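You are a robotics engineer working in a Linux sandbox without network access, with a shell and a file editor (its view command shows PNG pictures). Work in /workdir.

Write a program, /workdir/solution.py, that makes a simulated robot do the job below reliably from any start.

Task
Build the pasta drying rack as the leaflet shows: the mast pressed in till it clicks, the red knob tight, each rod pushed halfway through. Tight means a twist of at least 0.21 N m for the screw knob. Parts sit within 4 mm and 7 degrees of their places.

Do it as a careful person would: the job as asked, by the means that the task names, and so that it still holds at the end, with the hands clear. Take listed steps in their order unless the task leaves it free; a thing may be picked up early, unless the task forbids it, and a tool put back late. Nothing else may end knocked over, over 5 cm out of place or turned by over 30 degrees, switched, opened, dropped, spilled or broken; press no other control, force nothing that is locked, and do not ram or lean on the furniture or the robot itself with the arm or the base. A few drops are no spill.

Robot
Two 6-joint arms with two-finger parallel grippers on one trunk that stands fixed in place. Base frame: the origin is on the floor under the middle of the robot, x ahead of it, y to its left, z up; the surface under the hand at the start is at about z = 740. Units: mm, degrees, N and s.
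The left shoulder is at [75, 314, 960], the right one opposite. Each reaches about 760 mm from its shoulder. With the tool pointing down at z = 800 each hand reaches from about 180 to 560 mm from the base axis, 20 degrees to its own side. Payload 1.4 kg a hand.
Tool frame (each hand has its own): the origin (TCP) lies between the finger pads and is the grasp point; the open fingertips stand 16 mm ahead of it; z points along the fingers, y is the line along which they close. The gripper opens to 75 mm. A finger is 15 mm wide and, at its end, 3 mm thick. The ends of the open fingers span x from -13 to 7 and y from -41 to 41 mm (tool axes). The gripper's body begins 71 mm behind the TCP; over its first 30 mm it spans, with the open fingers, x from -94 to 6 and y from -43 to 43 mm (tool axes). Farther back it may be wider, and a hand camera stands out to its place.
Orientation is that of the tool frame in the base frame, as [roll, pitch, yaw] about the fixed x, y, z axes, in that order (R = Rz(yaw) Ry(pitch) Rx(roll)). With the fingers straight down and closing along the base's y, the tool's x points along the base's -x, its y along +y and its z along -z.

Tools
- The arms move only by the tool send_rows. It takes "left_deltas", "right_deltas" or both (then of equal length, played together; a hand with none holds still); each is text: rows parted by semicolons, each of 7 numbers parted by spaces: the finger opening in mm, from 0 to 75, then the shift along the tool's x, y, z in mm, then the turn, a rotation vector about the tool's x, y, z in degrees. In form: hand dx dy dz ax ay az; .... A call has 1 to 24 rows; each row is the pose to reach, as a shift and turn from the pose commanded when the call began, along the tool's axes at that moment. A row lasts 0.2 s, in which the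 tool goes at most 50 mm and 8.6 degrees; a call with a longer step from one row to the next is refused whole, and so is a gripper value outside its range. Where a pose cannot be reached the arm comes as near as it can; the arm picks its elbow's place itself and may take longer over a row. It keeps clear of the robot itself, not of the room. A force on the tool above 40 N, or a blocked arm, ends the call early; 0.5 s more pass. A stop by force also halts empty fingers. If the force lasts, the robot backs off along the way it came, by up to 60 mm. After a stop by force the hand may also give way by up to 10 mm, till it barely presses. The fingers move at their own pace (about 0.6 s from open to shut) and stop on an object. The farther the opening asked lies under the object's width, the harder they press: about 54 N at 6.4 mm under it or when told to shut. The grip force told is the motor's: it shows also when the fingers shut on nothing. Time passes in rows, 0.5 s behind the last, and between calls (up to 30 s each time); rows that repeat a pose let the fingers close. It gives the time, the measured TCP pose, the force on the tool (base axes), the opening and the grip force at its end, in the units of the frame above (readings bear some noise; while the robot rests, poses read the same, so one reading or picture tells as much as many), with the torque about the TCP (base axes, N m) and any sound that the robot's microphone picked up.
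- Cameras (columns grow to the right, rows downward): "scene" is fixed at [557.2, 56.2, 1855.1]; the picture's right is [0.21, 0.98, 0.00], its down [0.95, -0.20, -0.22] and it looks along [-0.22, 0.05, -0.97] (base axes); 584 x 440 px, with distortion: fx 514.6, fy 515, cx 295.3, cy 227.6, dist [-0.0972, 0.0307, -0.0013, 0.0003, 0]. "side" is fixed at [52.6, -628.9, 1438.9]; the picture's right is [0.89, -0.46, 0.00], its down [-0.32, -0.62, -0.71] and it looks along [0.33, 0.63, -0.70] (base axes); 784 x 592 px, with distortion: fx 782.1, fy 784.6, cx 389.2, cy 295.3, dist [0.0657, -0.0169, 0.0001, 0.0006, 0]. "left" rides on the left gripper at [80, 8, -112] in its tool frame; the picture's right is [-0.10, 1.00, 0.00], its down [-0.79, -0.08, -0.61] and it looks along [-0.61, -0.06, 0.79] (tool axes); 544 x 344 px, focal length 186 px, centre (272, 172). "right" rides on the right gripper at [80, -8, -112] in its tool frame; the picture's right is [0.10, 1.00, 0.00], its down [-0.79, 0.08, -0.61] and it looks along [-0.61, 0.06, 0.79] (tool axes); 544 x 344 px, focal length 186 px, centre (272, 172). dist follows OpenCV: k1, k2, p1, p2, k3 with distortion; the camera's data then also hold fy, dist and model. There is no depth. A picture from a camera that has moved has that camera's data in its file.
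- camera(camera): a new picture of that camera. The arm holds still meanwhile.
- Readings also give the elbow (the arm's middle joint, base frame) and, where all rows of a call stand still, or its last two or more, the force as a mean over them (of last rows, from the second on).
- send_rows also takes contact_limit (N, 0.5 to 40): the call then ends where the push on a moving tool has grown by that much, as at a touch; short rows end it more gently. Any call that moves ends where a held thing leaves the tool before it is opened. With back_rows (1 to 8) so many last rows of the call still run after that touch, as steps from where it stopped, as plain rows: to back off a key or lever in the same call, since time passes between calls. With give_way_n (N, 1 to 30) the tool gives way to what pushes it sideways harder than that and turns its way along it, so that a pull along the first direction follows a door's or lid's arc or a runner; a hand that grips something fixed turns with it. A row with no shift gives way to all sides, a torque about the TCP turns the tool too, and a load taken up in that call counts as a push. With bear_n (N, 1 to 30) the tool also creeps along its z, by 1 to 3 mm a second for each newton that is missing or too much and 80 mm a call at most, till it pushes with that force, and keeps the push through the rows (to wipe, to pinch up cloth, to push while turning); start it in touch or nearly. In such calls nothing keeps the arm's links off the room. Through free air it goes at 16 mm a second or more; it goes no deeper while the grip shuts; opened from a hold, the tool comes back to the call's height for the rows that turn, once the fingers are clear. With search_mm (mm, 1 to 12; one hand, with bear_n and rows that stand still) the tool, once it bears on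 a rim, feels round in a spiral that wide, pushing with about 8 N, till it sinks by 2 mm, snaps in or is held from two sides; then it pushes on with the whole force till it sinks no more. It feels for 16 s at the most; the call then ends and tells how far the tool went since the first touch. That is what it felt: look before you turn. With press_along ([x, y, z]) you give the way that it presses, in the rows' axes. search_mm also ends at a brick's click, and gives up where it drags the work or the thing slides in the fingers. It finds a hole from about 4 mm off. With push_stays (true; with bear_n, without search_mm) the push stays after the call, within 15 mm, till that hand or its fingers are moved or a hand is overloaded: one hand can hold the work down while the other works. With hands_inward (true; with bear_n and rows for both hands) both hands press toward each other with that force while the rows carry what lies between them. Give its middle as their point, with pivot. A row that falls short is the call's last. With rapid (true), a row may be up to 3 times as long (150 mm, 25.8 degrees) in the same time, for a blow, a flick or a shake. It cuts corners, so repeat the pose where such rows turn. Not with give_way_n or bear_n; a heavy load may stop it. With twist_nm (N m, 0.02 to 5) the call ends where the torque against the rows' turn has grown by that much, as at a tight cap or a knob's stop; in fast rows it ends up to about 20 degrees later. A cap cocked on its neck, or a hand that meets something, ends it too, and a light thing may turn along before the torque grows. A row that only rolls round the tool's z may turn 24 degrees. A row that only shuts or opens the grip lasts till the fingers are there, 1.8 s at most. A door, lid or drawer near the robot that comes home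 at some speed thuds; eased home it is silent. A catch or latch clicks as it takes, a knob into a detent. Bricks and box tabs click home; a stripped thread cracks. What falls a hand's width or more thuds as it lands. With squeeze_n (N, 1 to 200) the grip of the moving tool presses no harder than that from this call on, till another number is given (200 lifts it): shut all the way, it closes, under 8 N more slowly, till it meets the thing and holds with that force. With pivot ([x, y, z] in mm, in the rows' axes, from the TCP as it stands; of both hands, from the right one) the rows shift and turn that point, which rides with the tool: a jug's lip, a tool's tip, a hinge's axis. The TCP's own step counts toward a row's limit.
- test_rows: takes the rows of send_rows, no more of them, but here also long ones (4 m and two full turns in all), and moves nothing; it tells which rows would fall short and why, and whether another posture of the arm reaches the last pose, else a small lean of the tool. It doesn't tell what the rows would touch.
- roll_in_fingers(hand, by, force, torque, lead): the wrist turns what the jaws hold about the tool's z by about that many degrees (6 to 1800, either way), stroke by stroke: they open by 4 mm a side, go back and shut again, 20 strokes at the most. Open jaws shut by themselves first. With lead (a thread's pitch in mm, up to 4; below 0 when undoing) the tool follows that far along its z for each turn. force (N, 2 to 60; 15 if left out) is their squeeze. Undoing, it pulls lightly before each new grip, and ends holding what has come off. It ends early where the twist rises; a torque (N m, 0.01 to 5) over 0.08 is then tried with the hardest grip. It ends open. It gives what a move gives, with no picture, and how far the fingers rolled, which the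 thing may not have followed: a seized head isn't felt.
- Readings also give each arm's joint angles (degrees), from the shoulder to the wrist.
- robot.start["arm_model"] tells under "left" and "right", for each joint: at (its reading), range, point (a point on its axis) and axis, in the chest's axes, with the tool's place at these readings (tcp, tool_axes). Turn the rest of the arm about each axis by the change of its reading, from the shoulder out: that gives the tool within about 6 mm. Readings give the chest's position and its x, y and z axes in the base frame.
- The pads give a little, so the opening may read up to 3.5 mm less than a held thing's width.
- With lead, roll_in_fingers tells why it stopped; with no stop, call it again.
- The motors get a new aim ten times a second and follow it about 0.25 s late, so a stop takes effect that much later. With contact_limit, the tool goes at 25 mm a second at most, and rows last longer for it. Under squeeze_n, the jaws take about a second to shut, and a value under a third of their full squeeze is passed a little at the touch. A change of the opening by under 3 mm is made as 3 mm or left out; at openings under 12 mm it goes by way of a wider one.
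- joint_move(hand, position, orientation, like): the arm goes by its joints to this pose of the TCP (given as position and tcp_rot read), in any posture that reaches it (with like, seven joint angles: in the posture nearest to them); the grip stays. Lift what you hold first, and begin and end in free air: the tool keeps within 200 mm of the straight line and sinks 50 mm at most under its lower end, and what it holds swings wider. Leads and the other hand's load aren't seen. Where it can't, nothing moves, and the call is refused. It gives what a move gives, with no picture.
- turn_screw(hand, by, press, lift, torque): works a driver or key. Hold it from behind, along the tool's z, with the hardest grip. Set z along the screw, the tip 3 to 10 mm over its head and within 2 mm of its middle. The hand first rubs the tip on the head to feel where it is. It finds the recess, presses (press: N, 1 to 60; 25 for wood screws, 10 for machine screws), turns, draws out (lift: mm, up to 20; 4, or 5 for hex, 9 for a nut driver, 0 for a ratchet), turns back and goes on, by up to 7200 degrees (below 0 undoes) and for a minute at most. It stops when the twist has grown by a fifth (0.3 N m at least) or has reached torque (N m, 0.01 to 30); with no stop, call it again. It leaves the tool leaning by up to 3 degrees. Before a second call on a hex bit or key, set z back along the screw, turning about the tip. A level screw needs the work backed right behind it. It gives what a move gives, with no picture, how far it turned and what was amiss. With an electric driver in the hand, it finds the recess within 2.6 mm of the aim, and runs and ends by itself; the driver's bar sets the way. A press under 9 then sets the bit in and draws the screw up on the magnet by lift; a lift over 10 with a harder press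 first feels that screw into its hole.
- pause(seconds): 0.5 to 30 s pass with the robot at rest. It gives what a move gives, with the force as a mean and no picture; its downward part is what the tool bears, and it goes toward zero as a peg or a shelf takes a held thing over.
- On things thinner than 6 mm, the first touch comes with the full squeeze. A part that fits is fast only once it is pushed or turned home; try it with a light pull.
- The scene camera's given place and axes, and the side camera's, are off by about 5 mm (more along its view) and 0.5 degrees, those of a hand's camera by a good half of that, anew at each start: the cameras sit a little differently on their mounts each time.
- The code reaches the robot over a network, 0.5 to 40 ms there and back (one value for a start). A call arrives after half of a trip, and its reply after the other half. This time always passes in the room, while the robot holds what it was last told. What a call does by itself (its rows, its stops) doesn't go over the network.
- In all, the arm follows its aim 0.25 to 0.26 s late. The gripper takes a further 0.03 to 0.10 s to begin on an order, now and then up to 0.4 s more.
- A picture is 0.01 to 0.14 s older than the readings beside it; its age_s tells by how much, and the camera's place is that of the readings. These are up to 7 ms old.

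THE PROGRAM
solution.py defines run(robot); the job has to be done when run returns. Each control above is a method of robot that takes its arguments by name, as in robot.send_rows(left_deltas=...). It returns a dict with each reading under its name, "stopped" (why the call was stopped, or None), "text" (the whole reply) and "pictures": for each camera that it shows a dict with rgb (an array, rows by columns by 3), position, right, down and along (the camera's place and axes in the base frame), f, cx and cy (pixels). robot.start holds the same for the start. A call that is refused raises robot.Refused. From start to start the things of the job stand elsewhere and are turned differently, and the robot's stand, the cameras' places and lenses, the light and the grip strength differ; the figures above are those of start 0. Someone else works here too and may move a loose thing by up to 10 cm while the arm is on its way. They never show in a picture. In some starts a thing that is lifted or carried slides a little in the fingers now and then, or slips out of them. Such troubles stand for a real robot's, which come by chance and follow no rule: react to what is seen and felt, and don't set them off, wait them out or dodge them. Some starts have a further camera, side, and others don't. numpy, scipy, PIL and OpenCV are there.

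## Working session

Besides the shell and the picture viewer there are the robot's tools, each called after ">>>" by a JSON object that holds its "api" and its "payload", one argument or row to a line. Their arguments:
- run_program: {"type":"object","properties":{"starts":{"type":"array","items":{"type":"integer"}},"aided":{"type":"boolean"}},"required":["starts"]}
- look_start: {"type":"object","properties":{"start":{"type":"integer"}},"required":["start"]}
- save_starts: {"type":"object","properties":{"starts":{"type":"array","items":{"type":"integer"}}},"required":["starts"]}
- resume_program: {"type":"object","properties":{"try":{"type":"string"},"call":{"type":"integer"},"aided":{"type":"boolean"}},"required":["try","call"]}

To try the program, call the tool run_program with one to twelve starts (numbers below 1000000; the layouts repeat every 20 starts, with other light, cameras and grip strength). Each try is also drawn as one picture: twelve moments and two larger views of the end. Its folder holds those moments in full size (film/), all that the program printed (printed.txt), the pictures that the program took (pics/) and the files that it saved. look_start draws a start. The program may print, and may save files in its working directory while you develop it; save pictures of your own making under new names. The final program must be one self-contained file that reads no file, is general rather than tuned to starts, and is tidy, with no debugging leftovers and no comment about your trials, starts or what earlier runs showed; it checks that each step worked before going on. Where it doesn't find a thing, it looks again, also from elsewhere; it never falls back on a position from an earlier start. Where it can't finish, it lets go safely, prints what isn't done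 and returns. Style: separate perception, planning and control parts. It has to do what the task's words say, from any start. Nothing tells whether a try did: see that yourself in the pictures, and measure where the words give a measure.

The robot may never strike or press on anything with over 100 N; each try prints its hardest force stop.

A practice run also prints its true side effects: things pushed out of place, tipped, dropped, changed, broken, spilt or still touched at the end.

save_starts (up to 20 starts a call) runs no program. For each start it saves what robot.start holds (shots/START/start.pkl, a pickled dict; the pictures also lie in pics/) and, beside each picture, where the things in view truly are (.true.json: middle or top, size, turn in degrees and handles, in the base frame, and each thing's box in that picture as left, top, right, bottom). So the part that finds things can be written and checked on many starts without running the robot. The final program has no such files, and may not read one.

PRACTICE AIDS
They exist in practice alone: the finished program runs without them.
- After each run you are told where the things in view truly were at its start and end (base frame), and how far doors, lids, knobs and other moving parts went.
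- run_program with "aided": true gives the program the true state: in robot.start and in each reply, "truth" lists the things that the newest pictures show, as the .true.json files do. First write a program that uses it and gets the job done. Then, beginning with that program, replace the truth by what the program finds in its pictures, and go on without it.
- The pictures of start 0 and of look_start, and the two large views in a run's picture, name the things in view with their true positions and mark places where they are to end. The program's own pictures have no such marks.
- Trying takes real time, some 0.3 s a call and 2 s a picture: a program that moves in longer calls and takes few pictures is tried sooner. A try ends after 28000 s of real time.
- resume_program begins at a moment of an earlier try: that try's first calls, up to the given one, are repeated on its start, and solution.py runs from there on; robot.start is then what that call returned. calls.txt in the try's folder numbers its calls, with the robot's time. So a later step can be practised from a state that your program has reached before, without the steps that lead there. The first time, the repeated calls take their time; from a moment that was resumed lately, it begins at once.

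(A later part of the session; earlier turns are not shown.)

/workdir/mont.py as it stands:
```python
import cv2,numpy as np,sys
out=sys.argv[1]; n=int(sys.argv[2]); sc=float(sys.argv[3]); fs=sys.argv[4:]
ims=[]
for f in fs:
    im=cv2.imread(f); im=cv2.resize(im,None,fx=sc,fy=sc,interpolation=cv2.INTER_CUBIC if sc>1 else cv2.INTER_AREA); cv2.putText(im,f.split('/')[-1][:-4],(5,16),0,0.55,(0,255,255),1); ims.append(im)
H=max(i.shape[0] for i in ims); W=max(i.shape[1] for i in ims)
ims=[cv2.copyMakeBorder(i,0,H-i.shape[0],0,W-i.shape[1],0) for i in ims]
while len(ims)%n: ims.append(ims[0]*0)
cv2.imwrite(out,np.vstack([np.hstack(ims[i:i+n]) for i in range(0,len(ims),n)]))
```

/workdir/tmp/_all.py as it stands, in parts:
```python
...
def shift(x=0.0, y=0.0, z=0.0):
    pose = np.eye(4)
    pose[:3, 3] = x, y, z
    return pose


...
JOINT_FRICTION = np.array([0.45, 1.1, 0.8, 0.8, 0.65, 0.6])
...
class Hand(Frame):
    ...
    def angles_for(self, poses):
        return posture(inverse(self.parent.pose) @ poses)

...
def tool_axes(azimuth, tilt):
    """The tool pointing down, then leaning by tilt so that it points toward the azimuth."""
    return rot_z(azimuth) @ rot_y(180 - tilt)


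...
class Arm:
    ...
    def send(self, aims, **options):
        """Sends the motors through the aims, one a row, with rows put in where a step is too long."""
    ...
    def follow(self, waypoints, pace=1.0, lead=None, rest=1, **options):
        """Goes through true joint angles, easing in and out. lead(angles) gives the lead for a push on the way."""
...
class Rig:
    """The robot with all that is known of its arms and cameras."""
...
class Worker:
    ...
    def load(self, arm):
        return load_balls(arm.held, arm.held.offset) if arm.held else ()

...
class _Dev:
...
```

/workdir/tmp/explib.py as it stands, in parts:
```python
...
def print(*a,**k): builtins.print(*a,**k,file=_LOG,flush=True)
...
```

```bash
cd /workdir; cat src/i_bench.py src/j_skills.py tmp/e4.py harness.py dev.py build.py
```

```text
# =====================================================================================
# Perception: keeping track of the table and of the parts
# =====================================================================================

class Bench:
    """What is known of the table and the parts, kept up to date from pictures."""

    def __init__(self, rig):
        self.rig, self.estimator = rig, rig.estimator
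        self.table = self.leaflet = self.rest = None
        self.parts, self.lies, self.astray = [], {}, set()

    @property
    def fittings(self):
        return [body for body in (self.leaflet, self.rest) if body]

    @property
    def missing(self):
        """The kinds of the parts whose places aren't known."""
        known = collections.Counter(part.kind for part in self.parts if part not in self.astray)
        return list((collections.Counter(KIT) - known).elements())

    def loose(self, kind):
        return [part for part in self.lies if part.kind == kind and part not in self.astray]

    def room(self, arm, without=(), other_arm=True, also=()):
        bodies = [part for part in self.parts if part is not arm.held and part not in without]
        bodies += [STAND, *furniture(self.table), *self.fittings, *also]
        if other_arm:
            bodies += arm_bodies(self.rig.other(arm).hand)
        return Room(arm.hand, bodies)

    def lay(self, part, lie, pose, sigma=LYING_SIGMA):
        """From now on the part lies on the table, at about the pose."""
        middle, axes = place(pose, part.shape.middle), pose[:3, :3] @ lie.pose[:3, :3].T
        pose = lie.at(*middle[:2], heading(axes[:, 0]))
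        self.estimator.restart(part, pose, sigma, axes=shift(*middle))
        self.lies[part] = lie
        self.astray.discard(part)

    def lose(self, part):
        """The part is not where it was thought to be. It stays there as an obstacle till it is found."""
        self.estimator.hand_over(part, None)
        self.lies.pop(part, None)
        self.astray.add(part)

    def observe(self, *names, pictures=None, unsure=()):
        """Takes pictures and fits all that is known to them, first the bodies that are unsure. Gives their edges."""
        pictures = pictures or [self.rig.picture(name) for name in names]
        estimator, memory = self.estimator, self.estimator.remember()
        while True:
            bodies = [part for part in self.parts if part not in self.astray]
            if not bodies:
                return []
            others, gone = bodies + self.fittings[:1], 0.0
            for picture in pictures:
                swing = np.sqrt(np.trace(estimator.doubt(picture.camera, bodies[0])[3:, 3:]))
                if picture.camera.parent and swing > 1.2 and not picture.camera.rides_on(bodies[0]):
                    gone += estimator.scatter(picture, bodies, others, (7, 4, 2.5, 1.5), caution=0.001)
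            if unsure:
                gone += estimator.scatter(pictures[0], list(unsure), others)
            found = estimator.fit(pictures, bodies, others, gone=gone)
            for edges in found:  # dev
                show(edges, estimator)  # dev
            poor = [edges for edges in found if len(edges) and edges.support()[0] < 0.45]
            strays = {part for edges in found if edges not in poor for part in self.lies
                      if part in bodies and edges.support(part)[0] < 0.4 and edges.support(part)[1] >= 16
                      and edges.size(part) > 12}
            if not poor and not strays:
                return found
            note('poor', len(poor), 'strays', [p.kind for p in strays])  # dev
            estimator.recall(memory)
            pictures = [edges.picture for edges in found if edges not in poor]
            for part in strays:
                self.lose(part)
            memory = estimator.remember()
            if not pictures:
                return []

    def search(self, picture, window=WHOLE_TABLE, any_lie=False):
        """Looks for the missing parts in a picture, and fits those that it finds."""
        known = [part for part in self.parts if part not in self.astray] + self.fittings
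        fresh = []
        for body, lie in find_parts(picture, self.missing, known, window, any_lie):
            part = min((part for part in self.astray if part.kind == body.kind), default=body,
                       key=lambda part: np.linalg.norm(part.middle - body.middle))
            if part is body:
                self.parts.append(part)
            self.lay(part, lie, body.pose, LYING_SIGMA * (3, 3, 1, 1, 1, 1))
            fresh.append(part)
            note('found', part.kind, part.middle, lie.usual)  # dev
        if fresh:
            show(self.estimator.fit([picture], fresh, known + fresh, (3, 2))[0], self.estimator)  # dev only
            self.estimator.fit([picture], fresh, known + fresh, (3, 2))  # final only
        rods = [rod for rod in self.loose("rod") if self.lies[rod].usual]
        if len(rods) == KIT.count("rod"):
            middle = np.mean([rod.middle for rod in rods], axis=0)
            self.rest = Body("rod rest", shift(*middle[:2], TABLE_Z) @ rot_z(heading(rods[0].pose[:3, 2]) + 90))

    def map_table(self, picture):
        """Notes the table's edges and the leaflet."""
        view = TopView(picture, [])
        span = view.table_span()
        if span is not None:
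            self.table = span if self.table is None else np.array([np.minimum(self.table[0], span[0]),
                                                                   np.maximum(self.table[1], span[1])])
            self.leaflet = view.leaflet(self.table) or self.leaflet


# =====================================================================================
# Control: moving about, looking round and handling parts
# =====================================================================================

SURVEY = ((340, 330, 10, -12), (360, 120, -50, 5), (450, 230, 15, 18), (270, 200, -80, -10), (300, 470, 20, -20),
          (260, 60, -20, -25), (480, 400, 0, 20), (450, 60, -20, 25))
GRIPPED_SIGMA = np.array([1.0, 0.3, 1.0, 0.4, 1.5, 0.4])
SLID_SIGMA = np.array([4, 0.1, 4, 0.2, 6, 0.2])


def sees(edges, body, least=10):
    """Whether some picture shows the body where it is thought to be."""
    return any(share > 0.6 and count >= least for share, count in (one.support(body) for one in edges))


class Worker:
    """The skills that all the steps share."""

    def __init__(self, robot):
        self.rig = Rig(robot)
        self.bench, self.estimator, self.arms = Bench(self.rig), self.rig.estimator, list(self.rig.arms.values())

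    def load(self, arm):
        return load_balls(arm.held, arm.held.offset) if arm.held else ()

    def go(self, arm, angles, opening=None):
        """Takes the arm to a posture by a clear path; the other arm makes way if it has to."""
        if np.isnan(angles).any():
            raise Setback("out of reach")
        if travel(angles, arm.hand.angles) < 15 and opening in (None, arm.opening):
            return
        widest, other = max(arm.hand.opening, opening or 0), self.rig.other(arm)
        for last in (False, True):
            room = self.bench.room(arm)
            alone = self.bench.room(arm, other_arm=False).clearance(angles, widest, self.load(arm), floor=False)
            blocked = room.clearance(angles, widest, self.load(arm), floor=False) < np.minimum(alone, TRANSIT_MARGIN) - 0.5
            path = None if blocked and not last else room.path(arm.hand.angles, angles, widest, self.load(arm))
            if path is not None:
                arm.opening = opening or arm.opening
                return arm.follow(path[1:], 0.8 if arm.held else 1.0)
            if last or other.held or self.parked(other):
                raise Setback("no clear path")
            self.park(other)

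    def parked(self, arm):
        return np.abs(arm.hand.angles - FOLDED)[1:4].max() < 6

    def park(self, arm):
        """Folds the arm up where it hides least of the table from the scene camera."""
        room, outward = self.bench.room(arm), 1 if arm.side == "left" else -1
        spots = np.stack(np.meshgrid(*np.linspace(*self.bench.table, 16).T, TABLE_Z), -1).reshape(-1, 3)
        eye, options = self.rig.cameras["scene"].pose[:3, 3], []
        for swing in range(0, 91, 15):
            angles = FOLDED + (outward * swing, 0, 0, 0, 0, 0)
            if room.clearance(angles, arm.hand.opening, self.load(arm)) > TRANSIT_MARGIN + 3:
                options.append((hidden(eye, spots, arm_bodies(arm.hand, angles), 15).sum() + swing / 40, swing, angles))
        for *_, angles in sorted(options):
            path = room.path(arm.hand.angles, angles, arm.hand.opening, self.load(arm))
            if path is not None:
                return arm.follow(path[1:])
        raise Setback("no clear path to fold the arm")

    def look_round(self, first=False):
        """Looks for the missing parts: with the fixed cameras, then with the hands' from more and more places."""
        bench, fixed = self.bench, [name for name in self.rig.cameras if name not in self.rig.arms]
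        for arm in self.arms:
            if not self.parked(arm):
                self.park(arm)
        for name in fixed:
            picture = self.rig.picture(name)
            if first and name == "scene":
                bench.map_table(picture)
            bench.observe(pictures=[picture])
            bench.search(picture, any_lie=not first)
        for arm, mirror in zip(self.arms, (1, -1)):
            for number, (x, y, azimuth, tilt) in enumerate(SURVEY):
                if not bench.missing and not (first and number < 3):
                    break
                angles = arm.hand.angles_for(shift(x, mirror * y, TABLE_Z + 170) @ tool_axes(mirror * azimuth, tilt))
                if arm.hand.leeway(angles) > 4 and bench.room(arm).clearance(angles, MAX_OPENING) > 20:
                    self.go(arm, angles)
                    for edges in bench.observe(arm.side):
                        if bench.missing and edges.support()[1] > 100:
                            bench.search(edges.picture, any_lie=not first)
            if not self.parked(arm):
                self.park(arm)

    def survey(self):
        picture = self.rig.picture("scene", self.rig.robot.start["pictures"]["scene"])
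        self.bench.map_table(picture)
        if self.bench.table is None:
            raise Setback("the table doesn't show")
        self.look_round(first=True)

    def confirm(self, arm, part):
        """Looks at a lying part from close by. Tells whether it is still there; if not, seeks it round about."""
        before, middle = part.pose, part.middle
        self.estimator.loosen(part, (2.5, 2.5, 0, 0, 0, 3), shift(*middle))
        picture = self.rig.picture(arm.side)
        edges = self.bench.observe(pictures=[picture], unsure=[part])
        if not sees(edges, part):
            self.bench.lose(part)
        if self.bench.astray:
            self.bench.search(picture, (middle[:2] - 260, middle[:2] + 260), any_lie=True)
        miss = difference(part.pose @ shift(*part.shape.middle), before @ shift(*part.shape.middle))
        return part in self.bench.lies and np.linalg.norm(miss[:3]) < 10 and np.linalg.norm(miss[3:]) < 10

    def take(self, part, plan):
        """Grips a lying part as planned and lifts it."""
        arm = self.rig.arms[plan.side]
        hand, above = arm.hand, shift(0, 0, HOVER)
        self.go(arm, hand.angles_for(above @ part.pose @ plan.grip), open_width(plan.width))
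        if not self.confirm(arm, part):
            raise Setback(f"the {part.kind} has been moved")
        tool = part.pose @ plan.grip
        arm.line(shift(0, 0, 18 + part.shape.size.min() / 2) @ tool, 0.7)
        arm.line(shift(0, 0, 2) @ tool, 0.35)
        arm.trim(tool, (0, 0, 12), (1.2, 1.2, 0.8, 2, 2, 2), tries=3)
        note('at grip', difference(hand.pose, tool))  # dev
        if np.linalg.norm(difference(hand.pose, tool)[:3]) > 5:
            arm.line(above @ hand.pose)
            raise Setback(f"the fingers didn't get round the {part.kind}")
        arm.set_opening(0)
        note('grip width', hand.opening, plan.width)  # dev
        if not -5 < hand.opening - plan.width < 2.5:
            arm.set_opening(min(MAX_OPENING, max(open_width(plan.width), hand.opening + 12)))
            arm.line(above @ hand.pose)
            raise Setback(f"the fingers missed the {part.kind}")
        self.hold(arm, part)
        arm.line(above @ hand.pose)
        self.inspect(arm)
        return arm

    def hold(self, arm, part):
        """From now on the part rides on the hand, squared and centred by the fingers."""
        arm.held, arm.width = part, arm.hand.opening
        self.bench.lies.pop(part, None)
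        self.estimator.hand_over(part, arm.hand)
        middle = place(part.offset, part.shape.middle)
        self.estimator.loosen(part, (0.7, 4, 0.7, 3, 1, 3), arm.hand.pose)
        across = part.offset[:3, np.abs(part.offset[1, :3]).argmax()]
        if part.kind in ("collar", "knob", "rod") and abs(part.offset[1, 2]) < 0.7:
            across = unit(EY - part.offset[:3, 2] * part.offset[1, 2])
        squared = turn(np.degrees(cross(across, EY) * np.sign(across[1]))) @ part.offset
        squared[1, 3] -= place(squared, part.shape.middle)[1]
        self.estimator.assume(part, arm.hand.pose @ squared, (99, 0.6, 99, 0.8, 99, 0.8), arm.hand, arm.hand.pose)

    def inspect(self, arm, *watchers):
        """Measures how the held part sits in the fingers. Gives the edges."""
        part = arm.held
        self.estimator.loosen(part, GRIPPED_SIGMA, arm.hand.pose)
        before = part.offset
        pictures = [self.rig.picture(one.side) for one in (arm, *watchers)]
        memory = self.estimator.remember()
        edges = self.bench.observe(pictures=pictures)
        if min([one.support(part)[0] for one in edges if one.support(part)[1] >= 10], default=0) < 0.75:
            note('slid?')  # dev
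            self.estimator.recall(memory)
            self.estimator.loosen(part, SLID_SIGMA, arm.hand.pose)
            edges = self.bench.observe(pictures=pictures, unsure=[part])
        note('in hand', difference(part.offset, before), [one.support(part) for one in edges])  # dev
        if not sees(edges, part):
            raise Setback(f"the {part.kind} doesn't show in the fingers")
        return edges

    def let_go(self, arm, parent=None):
        """Opens the fingers; the part stays where it is."""
        part, arm.held = arm.held, None
        arm.slacken()
        self.estimator.hand_over(part, parent)
        arm.set_opening(min(MAX_OPENING, arm.width + 14))

    def watch(self, arm, target, way, things, postures):
        """Brings the other hand's camera to where it sees the target, clear of the arm in these postures."""
        watcher = self.rig.other(arm)
        sweep = [body for angles in postures for body in arm_bodies(arm.hand, angles, arm.hand.opening + 14)]
        room = self.bench.room(watcher, also=sweep)
        eye = (arm.hand.pose_at(postures[0]) @ arm.camera.offset)[:3, 3]
        angles = viewpoint(room, watcher.camera.offset, target, way, things, eye)
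        path = None if angles is None else self.bench.room(watcher).path(watcher.hand.angles, angles, watcher.hand.opening)
        if path is None:
            note('no viewpoint')  # dev
            if not self.parked(watcher):
                self.park(watcher)
            return ()
        if travel(angles, watcher.hand.angles) > 1:
            watcher.follow(path[1:])
        return (watcher,)
def main(robot):
    w=Worker(robot); w.survey(); save_state(w,'survey'); b=w.bench
    note('missing',b.missing,'table',b.table.ravel())
    foot,mast=b.loose('foot')[0],b.loose('mast')[0]
    dest=into_socket(foot); plan=best_plan([b.room(a,other_arm=False) for a in w.arms],mast,dest); note(plan)
    arm=w.take(mast,plan); hand=arm.hand
    def goal(z): return foot.pose@shift(0,0,FOOT_HEIGHT+z)@rot_z(90*plan.variant)
    def tool(z): return goal(z)@inverse(mast.offset)
    def rel(): return difference(inverse(goal(0))@mast.pose,np.eye(4))
    w.go(arm,hand.angles_for(tool(30)))
    W=w.watch(arm,goal(0)[:3,3],EZ,[foot,mast.at(goal(8))],hand.angles_for(np.array([tool(z) for z in (8,-22)])))
    w.inspect(arm,*W); note('rel',rel())
    arm.line(tool(5),.4); tip=mast.offset[:3,3]
    for k in range(2):
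        note(arm.trim(tool(4),tip,(.6,.6,1.5,1.5,1.5,1.5)),rel()); w.inspect(arm,*W); note('rel',rel(),np.sqrt(np.diag(w.estimator.doubt(mast,foot))))
    note(arm.trim(tool(4),tip,(.6,.6,1.5,1.5,1.5,1.5)),rel()); save_state(w,'over')
    for z in (-2,-8,-14,-20,-24):
        arm.line(tool(z),.15); note(z,'rel',rel(),arm.lag)
        if rel()[2]>z+3: break
    for F in (3,6,10,15,20,25,30):
        arm.follow([hand.angles_for(tool(rel()[2]-1))],lead=lambda q:arm.push_lead(q,-EZ*F,tip),rest=3); note('F',F,'rel',rel(),w.rig.readings[arm.side+'_contact_force'],arm.lag)
        if 'click' in _Dev.calls[-1][2]['text']: break
    arm.slacken(); w.inspect(arm,*W); note('rel',rel()); save_state(w,'in')
    w.park(w.rig.other(arm))
    arm.line(shift(-70,0,0)@hand.pose,.3,lead=lambda q:arm.push_lead(q,np.array([-8.,0,3]))); note('dragged',hand.pose[:3,3],arm.lag)
    w.let_go(arm); arm.line(hand.pose@shift(0,0,-50))


# ---- development harness (not part of the final program) ----
import builtins, pickle, traceback, time, os, io, sys
np.set_printoptions(precision=2, suppress=True, linewidth=220, formatter={'float': lambda v: '%.2f' % v})
class _Dev:
    log = None; robot = None; calls = []; traces = []; level = 1; pics = True; n = 0; t = 0; start = None
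def note(*a, level=1):
    if level <= _Dev.level:
        builtins.print('%4d %6.1f' % (_Dev.n, _Dev.t), *[('%.2f' % v if isinstance(v, float) else str(v).replace('np.float64', '')) for v in a], file=_Dev.log or sys.stdout, flush=True)
def show(edges, estimator):
    p = edges.picture; name = getattr(p, 'tag', 'x')
    if len(edges):
        note('  pic', name, 'sup %.2f/%d' % edges.support(), ' '.join('%s:%.2f/%d' % (b.kind[:5], *edges.support(b)) for b in edges.bodies if edges.support(b)[1] > 5 and edges.support(b)[0] < .8))
    if _Dev.pics:
        s = 2; im = cv2.resize((255 * (p.rgb / 255) ** 0.75).astype(np.uint8)[:, :, ::-1], None, fx=s, fy=s, interpolation=cv2.INTER_CUBIC)
        if len(edges):
            trust = edges.misses(0.7)[1]
            for u, o, w in zip(p.project(edges.points())[0], edges.outline, trust):
                cv2.circle(im, tuple(np.round(((u + 0.5) * s - 0.5) * 16).astype(int)), 12, (0, 0, 255) if o and w < .1 else (0, 255, 255) if o else (255, 0, 255), -1, cv2.LINE_AA, 4)
        os.makedirs('fit', exist_ok=True); cv2.imwrite('fit/%s.jpg' % name, im, [1, 88])
def trace(arm, motors, drag, lead):
    _Dev.traces.append((_Dev.n, arm.side, motors[0], motors[-1], arm.hand.motors, arm.aim, drag, lead is not None, arm.held is not None))
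class _Robot:
    def __init__(s, robot): s.r = robot; s.start = robot.start; s.Refused = robot.Refused
    def __getattr__(s, name):
        def call(**k):
            o = getattr(s.r, name)(**k); _Dev.n += 1; _Dev.t = o.get('t', _Dev.t); _Dev.calls.append((name, k, o))
            if o.get('stopped') or 'short' in o['text']: note('!!', ' | '.join(l for l in o['text'].split('\n') if 'stop' in l or 'short' in l))
            for l in o['text'].split('\n'):
                if any(w in l for w in ('sound', 'heard', 'click', 'thud', 'crack')): note('SOUND', l, [k for k in o if not k.startswith(('left', 'right', 'chest'))])
            return o
        return call
_picture = Rig.picture
def _tagged(self, name, data=None):
    p = _picture(self, name, data); p.tag = '%04d_%s' % (_Dev.n, name); return p
Rig.picture = _tagged
def _shared():
    return {**{'shape' + k: v for k, v in SHAPES.items()}, **{'lie%d' % k: v for k, v in enumerate(LIES)}, 'stand': STAND}
def save_state(job, name):
    ids = {id(v): k for k, v in _shared().items()}
    class P(pickle.Pickler):
        def persistent_id(s, o):
            if isinstance(o, _Robot) or type(o).__name__ == 'Replay': return 'robot'
            if isinstance(o, type) and globals().get(o.__name__) is o: return 'class:' + o.__name__
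            return ids.get(id(o))
    with open('state_%s.pkl' % name, 'wb') as f: P(f).dump((job, _Dev.n))
    note('STATE', name, 'call', _Dev.n)
def load_state(path, robot):
    table = {**_shared(), 'robot': robot}
    class U(pickle.Unpickler):
        def persistent_load(s, k): return globals()[k[6:]] if k.startswith('class:') else table[k]
    job, _Dev.n = U(open(path, 'rb')).load(); return job
def dev_run(robot, main):
    _Dev.log = open('log.txt', 'w'); t = time.process_time(); w = time.time()
    try: main(_Robot(robot))
    except BaseException: note(traceback.format_exc()); builtins.print('CRASH', traceback.format_exc()[-300:])
    note('END cpu %.0f real %.0f' % (time.process_time() - t, time.time() - w))
    pickle.dump((robot.start, _Dev.calls), open('log.pkl', 'wb')); pickle.dump(_Dev.traces, open('traces.pkl', 'wb'))
import glob,pickle,json,sys,os
import numpy as np
np.set_printoptions(precision=2,suppress=True,linewidth=220)
import build
_src=build.source(True); open('/workdir/tmp/_all.py','w').write(_src); G={'__name__':'sol'}; exec(compile(_src,'/workdir/tmp/_all.py','exec'),G)
globals().update({k:v for k,v in G.items() if not k.startswith('__')}); Dev=G['_Dev']
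NAMES={'marble foot':'foot','rack mast':'mast','short cross block':'short block','medium cross block':'medium block','long cross block':'long block','square spacer':'spacer','round collar':'collar','screw knob':'knob','drying rod':'rod','rod rest':'rest'}
def truth_bodies(things):
    out=[]
    for t in things:
        k=NAMES.get(t['name'])
        if k not in SHAPES: continue
        P=shift(*t['centre'])@rot_z(t['yaw'])
        if t['tilt']>45: P=P@rot_x(-90)
        out.append(Body(k,P@shift(*-SHAPES[k].middle)))
    return out
def overlay(pic,bodies,scale=3,colour=(0,255,255),img=None,others=()):
    im=img if img is not None else cv2.resize((255*(pic.rgb/255)**0.75).astype(np.uint8)[:,:,::-1],None,fx=scale,fy=scale,interpolation=cv2.INTER_CUBIC)
    e=Edges(pic,bodies,others)
    for u,o in zip(e.pixels,e.outline):
        cv2.circle(im,tuple(np.round(((u+0.5)*scale-0.5)*16).astype(int)),int(6+3*scale),colour if o else (255,0,255),-1,cv2.LINE_AA,4)
    return im
def grid(ims,n,out='/workdir/tmp/a.png'):
    H=max(i.shape[0] for i in ims); W=max(i.shape[1] for i in ims)
    ims=[cv2.copyMakeBorder(i,0,H-i.shape[0],0,W-i.shape[1],0) for i in ims]
    while len(ims)%n: ims.append(ims[0]*0)
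    cv2.imwrite(out,np.vstack([np.hstack(ims[i:i+n]) for i in range(0,len(ims),n)]))
def read_pose(o,h):
    T=shift(*o[h+'_position']); T[:3,:3]=Rotation.from_euler('xyz',o[h+'_tcp_rot'],degrees=True).as_matrix(); return T
def walk(run):
    st,log=pickle.load(open(f'/workdir/runs/{run}/log.pkl','rb')); cur=dict(st); out=[]
    for n,k,o in log:
        cur=dict(cur); cur.update(o); out.append((n,k,cur))
    return st,out
"""build.py final | dev [experiment.py]"""
import glob,sys,re
def source(dev):
    lines=''.join(open(f).read() for f in sorted(glob.glob('/workdir/src/[a-y]_*.py'))).split('\n')
    if dev: return '\n'.join(l for l in lines if not l.endswith('# final only'))+open('/workdir/harness.py').read()
    return '\n'.join(l.replace('  # final only','') for l in lines if not l.endswith(('# dev','# dev only')))
if __name__=='__main__':
    s=source(sys.argv[1]=='dev')
    if sys.argv[1]=='dev':
        s+=open(sys.argv[2]).read() if len(sys.argv)>2 else '\nmain=run\n'
        s+='\ndef run(robot): dev_run(robot, main)\n'
    compile(s,'solution.py','exec'); open('/workdir/solution.py','w').write(s); print(len(s.split('\n')),'lines')
```

>>> {"api": "run_program", "payload": {
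  "starts": [0]
}}

```text
start 0: the program ran to its end; ended at 105 s after 65 calls; force stops 0; side effects: pr mast is still touched; picture: runs/007_start0/film.png
truly, at the start (base frame, mm): marble foot middle [339.0, 57.0, 755.0], turned -92.0 degrees; short cross block middle [257.0, 535.0, 752.0], turned -126.0 degrees; drying rod middle [365.0, -129.0, 757.0], turned -85.0 degrees; drying rod middle [368.0, -164.0, 757.0], turned -85.0 degrees; square spacer middle [593.0, 291.0, 753.0], turned -112.0 degrees; medium cross block middle [478.0, 370.0, 752.0], turned -177.0 degrees; drying rod middle [372.0, -200.0, 757.0], turned -85.0 degrees; drying rod middle [375.0, -236.0, 757.0], turned -85.0 degrees; square spacer middle [336.0, 441.0, 753.0], turned 122.0 degrees; long cross block middle [297.0, 297.0, 752.0], turned -51.0 degrees; drying rod middle [378.0, -272.0, 757.0], turned -85.0 degrees; drying rod middle [382.0, -308.0, 757.0], turned -85.0 degrees; round collar middle [601.0, 411.0, 744.0], turned 123.0 degrees; rack mast middle [364.0, 180.0, 754.0], turned -83.0 degrees; screw knob middle [505.0, -12.0, 753.0], turned 36.0 degrees; rod rest middle [373.0, -218.0, 749.0], turned -85.0 degrees
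truly, at the end (base frame, mm): marble foot middle [339.0, 57.0, 755.0], turned -92.0 degrees; short cross block middle [257.0, 535.0, 752.0], turned -126.0 degrees; drying rod middle [365.0, -129.0, 757.0], turned -85.0 degrees; drying rod middle [368.0, -164.0, 757.0], turned -85.0 degrees; square spacer middle [593.0, 291.0, 753.0], turned -112.0 degrees; medium cross block middle [478.0, 370.0, 752.0], turned -177.0 degrees; drying rod middle [372.0, -200.0, 757.0], turned -85.0 degrees; drying rod middle [375.0, -236.0, 757.0], turned -85.0 degrees; square spacer middle [336.0, 441.0, 753.0], turned 122.0 degrees; long cross block middle [297.0, 297.0, 752.0], turned -51.0 degrees; drying rod middle [378.0, -272.0, 757.0], turned -85.0 degrees; drying rod middle [382.0, -308.0, 757.0], turned -85.0 degrees; round collar middle [601.0, 411.0, 744.0], turned 123.0 degrees; rack mast middle [238.0, 80.0, 896.0], turned 168.0 degrees; screw knob middle [505.0, -12.0, 753.0], turned 36.0 degrees; rod rest middle [373.0, -218.0, 749.0], turned -85.0 degrees
```

```bash
cd /workdir; cat runs/007_start0/log.txt | cut -c1-260; ls runs/007_start0/fit
```

```text
   3    7.1 found collar [605.02 402.03 744.50] True
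   3    7.1 found short block [262.91 523.97 752.00] True
   3    7.1 found spacer [596.74 283.34 753.00] True
   3    7.1 found spacer [341.09 430.87 753.00] True
   3    7.1 found long block [302.34 287.13 752.00] True
   3    7.1 found rod [384.90 -278.66 757.00] True
   3    7.1 found rod [371.09 -135.40 757.00] True
   3    7.1 found rod [374.24 -171.26 757.00] True
   3    7.1 found knob [509.50 -20.15 753.00] True
   3    7.1 found rod [387.91 -314.44 757.00] True
   3    7.1 found rod [377.45 -207.15 757.00] True
   3    7.1 found mast [368.42 172.86 754.00] True
   3    7.1 found foot [342.98 49.53 755.00] True
   3    7.1 found rod [380.84 -242.86 757.00] True
   3    7.1   pic 0003_scene sup 0.99/1223 
   4    7.1   pic 0004_side sup 0.29/292 rod:0.15/73 rod:0.11/9 rod:0.48/29 rod:0.29/91 rod:0.50/40 rod:0.28/50
   4    7.1 poor 1 strays []
   6   14.6   pic 0006_left sup 0.99/590 
   6   14.6 found medium block [477.52 362.76 752.00] True
   6   14.6   pic 0006_left sup 1.00/80 
   8   18.5   pic 0008_left sup 0.99/523 
  10   22.1   pic 0010_left sup 1.00/275 
  13   28.9   pic 0013_right sup 0.94/730 foot:0.57/65
  15   32.2   pic 0015_right sup 0.94/645 foot:0.69/95
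  17   35.7   pic 0017_right sup 1.00/352 
  18   39.2 STATE survey call 18
  18   39.2 missing [] table [159.00 -553.00 852.00 656.00]
  18   39.2 Plan(score=(-3.4260265393309335), side='left', grip=array([[-0.26, -0.00, 0.97, -7.33],
       [-0.00, 1.00, 0.00, -0.00],
       [-0.97, 0.00, -0.26, 154.07],
       [0.00, 0.00, 0.00, 1.00]]), width=(28.0), variant=np.int64(2), reached=np.int64(3))
  20   43.0   pic 0020_left sup 0.97/403 rod:0.76/34
  23   47.4 at grip [0.50 0.23 -0.24 0.13 -0.33 -0.06]
  24   48.5 grip width 27.50 28.00
  26   50.2   pic 0026_left sup 0.96/412 rod:0.68/28
  26   50.2 in hand [1.05 -0.75 -1.90 0.15 0.10 -0.42] [((0.9629629629629629), 54)]
  31   62.0   pic 0030_left sup 0.97/217 
  31   62.0   pic 0031_right sup 0.92/493 foot:0.77/83
  31   62.0 in hand [1.11 0.56 -1.41 -0.65 -0.28 0.02] [((0.8888888888888888), 54), ((0.8105263157894737), 95)]
  31   62.0 rel [-6.03 0.42 25.45 -0.95 0.79 1.86]
  36   68.3 False [-3.10 -2.67 -0.68 -0.60 1.06 0.52]
  38   68.3   pic 0037_left sup 0.96/346 
  38   68.3   pic 0038_right sup 0.93/484 foot:0.74/80
  38   68.3 in hand [-0.39 -0.48 1.82 0.28 -0.46 -0.06] [((0.8888888888888888), 54), ((0.8709677419354839), 93)]
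  38   68.3 rel [-1.33 -4.06 -2.34 -0.98 0.58 0.25] [0.42 0.36 0.23 0.13 0.14 0.32]
  42   72.7 False [-1.49 -2.54 0.83 -0.23 0.44 0.33]
  44   72.7   pic 0043_left sup 0.96/320 
  44   72.7   pic 0044_right sup 0.92/493 foot:0.77/81
  44   72.7 in hand [0.10 0.70 -1.39 -0.23 0.31 0.15] [((0.8888888888888888), 54), ((0.8217821782178217), 101)]
  44   72.7 rel [-2.34 -1.31 1.57 0.05 0.65 0.38] [0.34 0.28 0.21 0.12 0.13 0.31]
  48   77.0 False [-1.12 -2.13 2.38 -0.27 0.49 0.47]
  48   77.0 STATE over call 48
  49   78.4 -2 rel [-0.94 -5.25 -3.58 -1.07 0.14 0.09] [0.10 1.08 0.62 -1.22 0.59 0.91]
  50   79.9 -8 rel [3.55 -5.70 -4.21 -0.80 -0.73 -0.75] [0.16 1.45 0.93 -1.20 -0.87 1.27]
  51   81.2 F 3 rel [1.79 -4.90 -4.56 -0.81 -0.51 -0.35] [-1.4, -1.9, 3.0] [0.41 0.50 0.08 2.75 -3.14 1.29]
  52   82.6 F 6 rel [0.87 -5.27 -5.28 -0.93 -0.31 -0.42] [-2.4, 0.1, 5.8] [0.21 1.61 0.49 3.52 -4.80 0.75]
  53   83.9 F 10 rel [0.90 -6.40 -6.17 -1.09 -0.28 -0.40] [-1.8, 1.3, 12.8] [-0.06 3.25 2.05 4.20 -7.02 0.90]
  54   85.2 F 15 rel [-1.51 -7.50 -7.81 -1.83 -0.30 -0.14] [-1.3, 1.1, 19.7] [-0.30 4.22 3.48 6.17 -10.23 0.74]
  55   86.7 F 20 rel [-0.73 -15.04 -13.30 -3.00 -0.10 -0.57] [-0.6, 2.2, 24.8] [-0.65 4.88 4.83 8.74 -13.19 0.93]
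  56   88.5 F 25 rel [1.20 -16.30 -14.60 -2.84 -0.47 -0.62] [-0.2, 1.6, 29.7] [-0.49 6.90 5.40 12.09 -16.15 1.78]
  57   90.2 F 30 rel [0.56 -16.74 -15.47 -3.37 -0.25 -0.54] [-2.1, 1.9, 32.7] [-0.42 7.88 5.42 13.77 -18.92 1.68]
  60   91.5   pic 0059_left sup 0.98/231 
  60   91.5   pic 0060_right sup 0.93/494 foot:0.77/83
  60   91.5 in hand [1.08 -1.26 -5.38 0.06 1.98 -0.40] [((0.9629629629629629), 54), ((0.8617021276595744), 94)]
  60   91.5 rel [0.33 -5.06 -2.96 -1.39 0.33 -0.69]
  60   91.5 STATE in call 60
  62   99.0 dragged [226.98 51.23 922.29] [0.08 -0.98 -0.01 -0.08 0.43 0.34]
  65  104.6 END cpu 12 real 180
0003_scene.jpg
0004_side.jpg
0006_left.jpg
0008_left.jpg
0010_left.jpg
0013_right.jpg
0015_right.jpg
0017_right.jpg
0020_left.jpg
0026_left.jpg
0030_left.jpg
0031_right.jpg
0037_left.jpg
0038_right.jpg
0043_left.jpg
0044_right.jpg
0059_left.jpg
0060_right.jpg
```

View /workdir/runs/007_start0/film.png

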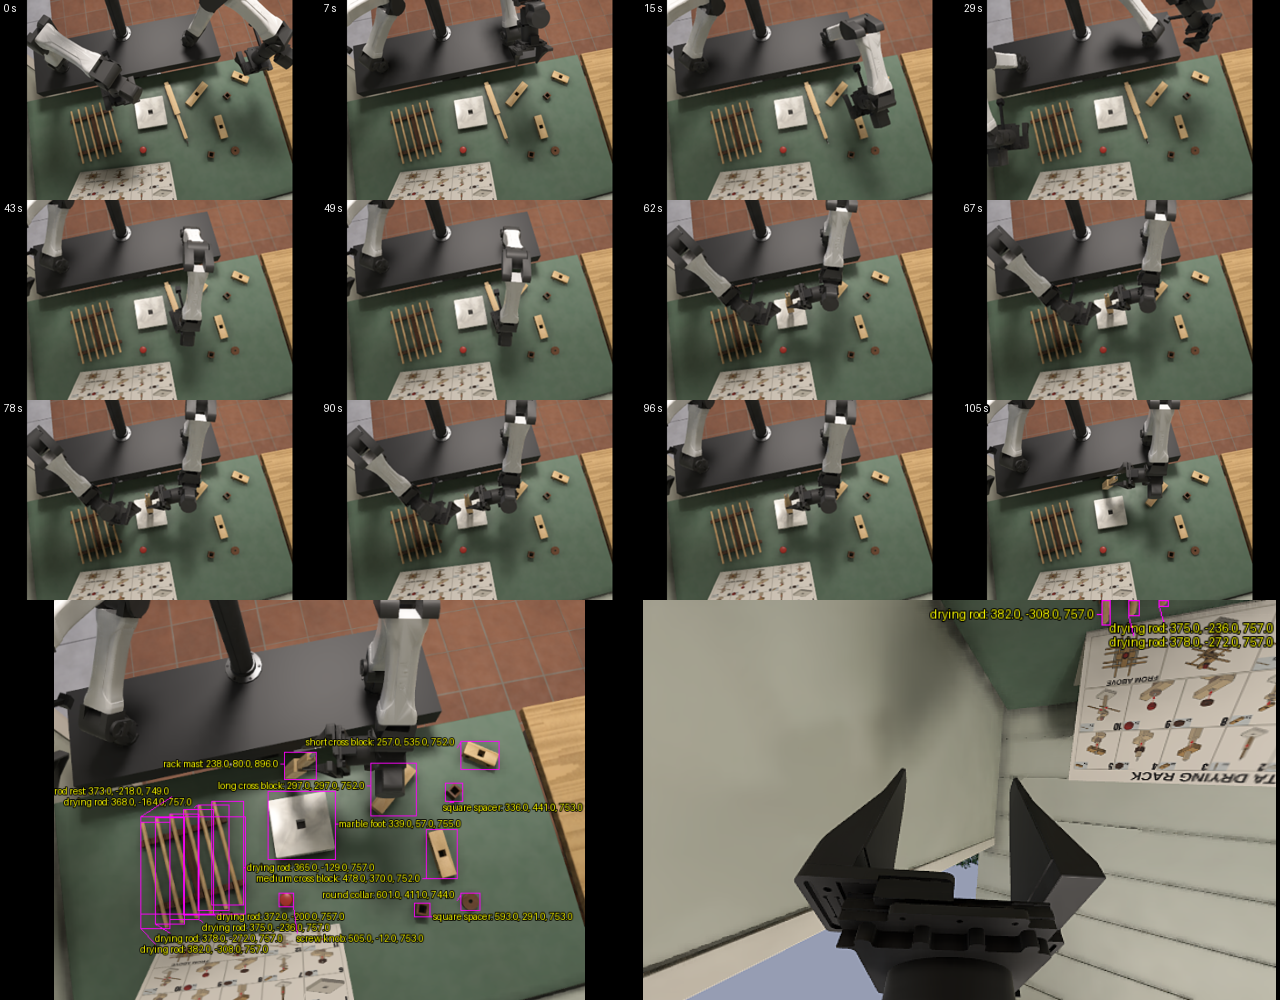

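```bash
cd /workdir; cat > tmp/tr.py <<'E'
import sys,pickle,numpy as np
np.set_printoptions(precision=2,suppress=True,linewidth=220,formatter={'float':lambda v:'%6.2f'%v})
for n,side,m0,m1,m,aim,drag,lead,held in pickle.load(open(f'/workdir/runs/{sys.argv[1]}/traces.pkl','rb')):
    print(n,side[0],'H' if held else '-','L' if lead else '-','mv',m1-m0,'err',m-m1,'lag',aim-m)
E
python3 tmp/tr.py 007_start0; python3 mont.py tmp/a.png 2 0.62 runs/007_start0/fit/0030_left.jpg runs/007_start0/fit/0031_right.jpg runs/007_start0/fit/0037_left.jpg runs/007_start0/fit/0038_right.jpg
```

```text
1 l - - mv [-41.56 -52.64  20.66 -17.48   0.30 -40.98] err [  1.10  -1.16   0.27   0.20   1.12   0.81] lag [ -1.55   0.06   0.53  -1.00  -0.47  -1.41]
2 r - - mv [-88.43 -67.51  43.79 -25.82  -0.28 -43.51] err [  0.26  -1.02   0.20   0.42   0.53   0.10] lag [ -0.71  -0.08   0.60  -1.22  -1.18  -0.70]
5 l - - mv [  5.64  73.24 -30.57  18.55  -0.51  -3.63] err [  0.04  -0.27   0.33   0.23  -0.24  -0.11] lag [  0.41   1.37  -1.13   0.57  -0.41  -0.49]
7 l - - mv [-38.19  -2.64   0.90 -16.42  -2.38  20.96] err [ -0.27   0.07   0.66  -0.61  -0.05  -0.21] lag [ -0.18  -1.17   0.14  -0.19  -0.60   0.81]
9 l - - mv [ 20.81  -1.40   0.93 -11.26  -8.35 -40.70] err [ -0.24   0.39   0.24   0.32  -0.21   0.04] lag [  0.69  -1.49   0.56  -1.12  -0.44  -0.64]
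11 l - - mv [ 54.78 -68.08  26.13   7.15   7.18  23.83] err [ -0.23  -0.92   0.18  -0.37   0.04  -0.23] lag [  0.68  -0.18   0.62   1.17   0.61   0.83]
12 r - - mv [ 36.73  73.32 -30.74  18.44  -1.11   2.81] err [  0.17   0.37  -0.03  -0.12  -0.90   0.21] lag [  0.28   0.73  -0.76   0.92   0.25   0.39]
14 r - - mv [ 38.38   1.48  -4.32  -9.96  -0.45 -16.19] err [  0.00   0.15   0.07  -0.34  -0.30  -0.16] lag [  0.45   0.95  -0.87  -0.46  -0.35  -0.44]
16 r - - mv [-21.10  -0.59   0.54 -11.19   9.33  40.61] err [ -0.07   0.28   0.54  -0.33   0.04   0.22] lag [ -0.38  -1.38   0.26  -0.47   0.61   0.38]
18 r - - mv [-40.45 -74.10  34.71   5.35  -7.45 -24.58] err [ -0.28  -0.63   0.19  -0.22   0.09  -0.03] lag [ -0.17  -0.47   0.61   1.02  -0.74  -0.57]
19 l - - mv [-60.61  89.39 -28.51   3.76   6.66 -22.36] err [  0.13  -0.41   0.22   0.54   0.09   0.23] lag [ -0.58   1.51  -1.03   0.26   0.56  -0.83]
21 l - - mv [ -0.34   1.16   0.74  -2.11  -0.04  -0.28] err [ -0.10   0.11  -0.08   0.15   0.08   0.02] lag [ -0.35   0.99   0.88  -0.95   0.22  -0.62]
22 l - - mv [  0.05   3.41   1.05  -4.59  -0.06  -0.07] err [ -0.06   0.02   0.31  -0.34  -0.05  -0.14] lag [ -0.09   1.08   0.49  -0.46  -0.11  -0.46]
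23 l - - mv [  0.00   0.00   0.00   0.00   0.00   0.00] err [  0.01   0.11  -0.07  -0.05  -0.26   0.07] lag [ -0.10   0.97   0.54  -0.75  -0.39  -0.46]
25 l H - mv [  0.06  -5.08  -1.78   6.81  -0.01   0.06] err [  0.14   0.46   0.11  -0.47  -0.10   0.04] lag [ -0.03  -1.56  -0.91   1.27  -0.30  -0.12]
28 l H - mv [ -1.42 -40.30  39.97 -61.69  62.02  62.22] err [ -0.23   0.57   0.11   0.91  -1.16  -0.36] lag [ -0.22   0.53   0.69  -1.71   1.43   0.10]
29 r - - mv [ 61.73  66.10  10.43 -67.57 -18.73  58.77] err [ -0.29   1.03   0.20  -0.39  -0.11  -0.41] lag [  0.74   0.07   0.60  -0.41  -0.54   1.01]
32 l H - mv [ -0.43   3.07   2.02  -4.89   1.11   1.23] err [ -0.21   0.58   0.05   0.65  -1.22  -0.21] lag [ -0.24   0.52   0.75  -1.46   1.87   0.81]
33 l H - mv [  0.00  -0.25  -0.00  -0.32   0.32   0.11] err [ -0.09   0.41   0.03   0.73  -0.77  -0.01] lag [ -0.14  -1.51   0.68  -1.53   1.42   0.61]
34 l H - mv [  0.00  -0.20  -0.00  -0.27   0.26   0.05] err [  0.04   0.43   0.13   0.47  -0.60   0.10] lag [ -0.18  -1.53   0.51  -1.27   1.25   0.50]
35 l H - mv [  0.00   0.00   0.00   0.00   0.00   0.00] err [ -0.04   0.47   0.03   0.53  -0.71  -0.02] lag [ -0.14  -1.57   0.45  -1.33   1.36   0.31]
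36 l H - mv [  0.00   0.00   0.00   0.00   0.00   0.00] err [ -0.01   0.47   0.02   0.58  -0.63   0.02] lag [ -0.13  -1.57   0.40  -1.38   1.28   0.14]
39 l H - mv [  0.00   0.00   0.00   0.00   0.00   0.00] err [ -0.02   0.42   0.02   0.20  -0.10   0.10] lag [ -0.11  -1.52   0.33  -1.00   0.75   0.12]
40 l H - mv [  0.00   0.00   0.00   0.00   0.00   0.00] err [  0.00   0.46   0.00   0.16  -0.07   0.01] lag [ -0.11  -1.56   0.31  -0.96   0.72   0.04]
41 l H - mv [  0.00   0.00   0.00   0.00   0.00   0.00] err [ -0.01   0.44   0.03   0.15  -0.08   0.00] lag [ -0.10  -1.54   0.27  -0.95   0.73  -0.03]
42 l H - mv [  0.00   0.00   0.00   0.00   0.00   0.00] err [  0.07   0.27   0.30  -0.01  -0.09  -0.01] lag [ -0.17  -1.37  -0.06  -0.79   0.74  -0.07]
45 l H - mv [  0.00   0.00   0.00   0.00   0.00   0.00] err [ -0.04   0.02   0.06   0.49  -0.43   0.03] lag [ -0.13  -1.12  -0.12  -1.29   1.08  -0.63]
46 l H - mv [  0.00   0.00   0.00   0.00   0.00   0.00] err [  0.01   0.03  -0.05   0.79  -0.26   0.07] lag [ -0.14  -1.13  -0.07  -1.59   0.91  -0.67]
47 l H - mv [  0.00   0.00   0.00   0.00   0.00   0.00] err [ -0.07  -0.06   0.07   0.55  -0.39  -0.11] lag [ -0.07  -1.04  -0.14  -1.35   1.04  -0.49]
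48 l H - mv [  0.00   0.00   0.00   0.00   0.00   0.00] err [  0.02   0.02  -0.06   0.59  -0.12  -0.03] lag [ -0.09  -1.07  -0.09  -1.39   0.77  -0.57]
49 l H - mv [  0.22   0.98   0.10  -0.93   0.61   0.48] err [  0.35   0.02   0.18   0.42   0.06  -0.31] lag [  0.10   1.08   0.62  -1.22   0.59   0.91]
50 l H - mv [ -0.01   0.86   0.37  -1.76  -0.05   0.40] err [ -0.11  -0.35  -0.13   0.40   1.10  -0.67] lag [  0.16   1.45   0.93  -1.20  -0.87   1.27]
51 l H L mv [  0.00   0.00   0.00   0.00   0.00   0.00] err [  0.03   0.01   0.23  -0.27   0.78  -0.71] lag [  0.41   0.50   0.08   2.75  -3.14   1.29]
52 l H L mv [  0.00   0.00   0.00   0.00   0.00   0.00] err [  0.07   0.05  -0.05   0.63   0.75  -0.19] lag [  0.21   1.61   0.49   3.52  -4.80   0.75]
53 l H L mv [  0.00   0.00   0.00   0.00   0.00   0.00] err [  0.00  -0.02   0.06   0.59   0.70  -0.37] lag [ -0.06   3.25   2.05   4.20  -7.02   0.90]
54 l H L mv [  0.00   0.00   0.00   0.00   0.00   0.00] err [  0.22   0.25  -0.21   1.41   1.07  -0.24] lag [ -0.30   4.22   3.48   6.17 -10.23   0.74]
55 l H L mv [ -0.23   0.01   0.16  -0.78  -0.45   0.10] err [  0.15   0.72   0.07   1.64   1.20  -0.47] lag [ -0.65   4.88   4.83   8.74 -13.19   0.93]
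56 l H L mv [ -0.11   0.20   0.35  -2.36  -0.89   0.34] err [ -0.02  -0.18   0.43   1.09   1.32  -1.35] lag [ -0.49   6.90   5.40  12.09 -16.15   1.78]
57 l H L mv [  0.02   0.31  -0.23  -1.08  -0.98   1.00] err [  0.01  -0.04  -0.20   2.20   1.26  -1.29] lag [ -0.42   7.88   5.42  13.77 -18.92   1.68]
61 r - - mv [-61.23 -66.96 -12.26  69.64  18.67 -58.64] err [ -0.83  -0.63  -0.27   0.16  -0.40  -0.25] lag [  0.38  -0.47  -0.53   0.64   1.05  -0.35]
62 l H L mv [ -5.48 -13.21  15.76 -10.66  -4.40  -8.94] err [ -1.93  -0.49   1.72   2.29   6.92  -2.96] lag [  0.08  -0.98  -0.01  -0.08   0.43   0.34]
65 l - - mv [ 12.59   3.07 -13.67  57.16   6.85  47.35] err [  0.18   0.66  -0.18   1.12  -0.35   0.94] lag [  0.27   0.44  -0.62  -0.32   1.00  -0.34]
```

View /workdir/tmp/a.png

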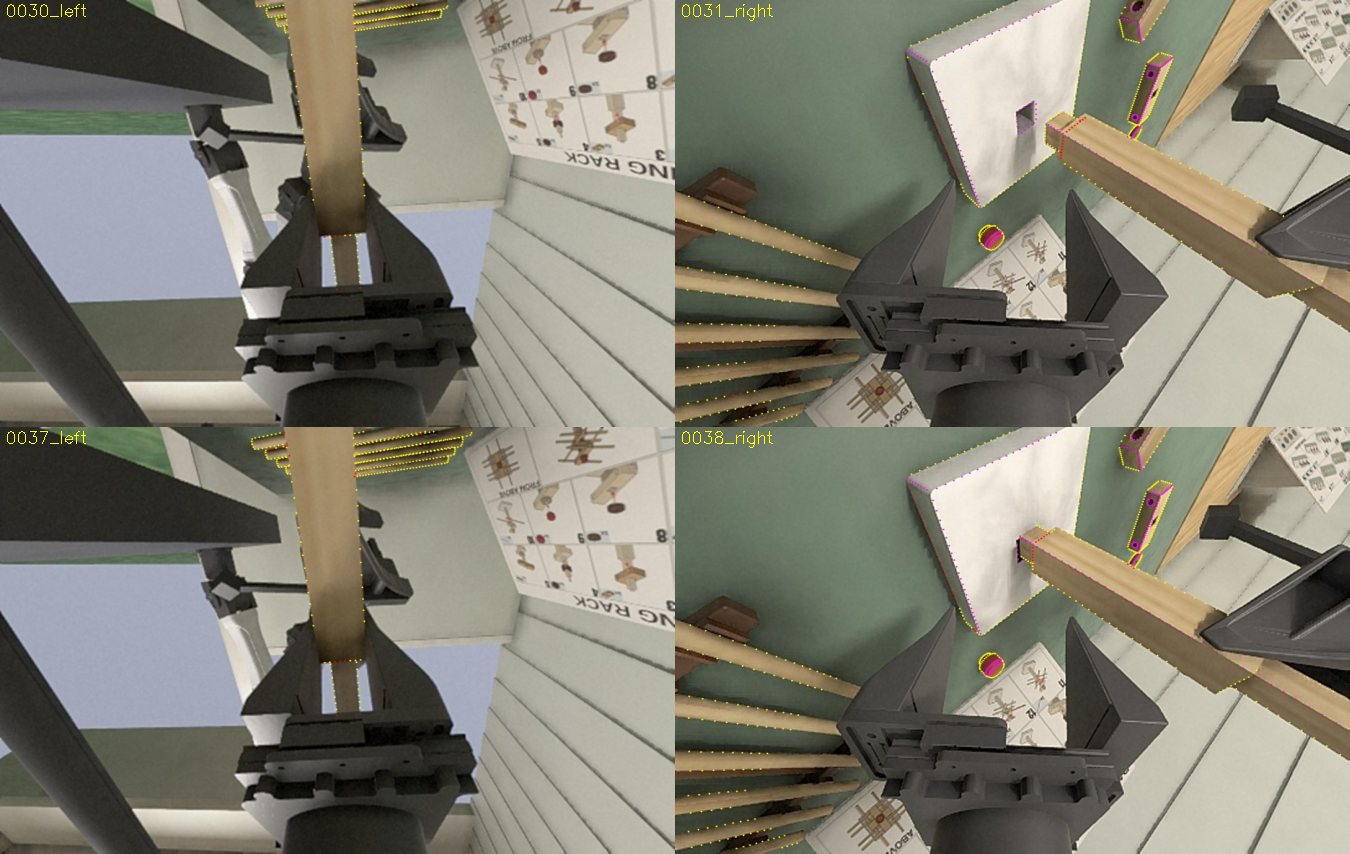

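```bash
cd /workdir; cat > tmp/e5.py <<'E'
def main(robot):
    rig=Rig(robot); arm=rig.arms['left']; hand=arm.hand; out=[]
    def step(d,rows=1,tag=''):
        arm.send([arm.aim+d]*rows); out.append((tag,_Dev.t,arm.aim,hand.motors))
    for pose in (shift(380,330,960)@tool_axes(-30,45), shift(450,300,1000)@tool_axes(-70,75)):
        arm.follow([hand.angles_for(pose)])
        step(0,1,'arr')
        for k in range(3): step(0,5,'wait')
        for k in range(12): step(np.full(6,.25),1,'up')
        step(0,10,'wait')
        for k in range(16): step(np.full(6,-.25),1,'down')
        for k in range(3): step(np.full(6,1.),1,'up1')
        for k in range(6): step(np.full(6,.1),1,'up.1')
        for k in range(3): step(np.full(6,-1.),1,'down1')
        base=arm.aim
        for k in range(3):
            arm.send([base+a*JOINT_FRICTION for a in (2,2,-1.8,-1.8,1.5,1.5,-1.25,-1.25,1.05,1.05,0,0)]); out.append(('dither',_Dev.t,arm.aim,hand.motors))
    pickle.dump(out,open('steps.pkl','wb'))
E
python3 build.py dev tmp/e5.py
```

```text
1961 lines
```

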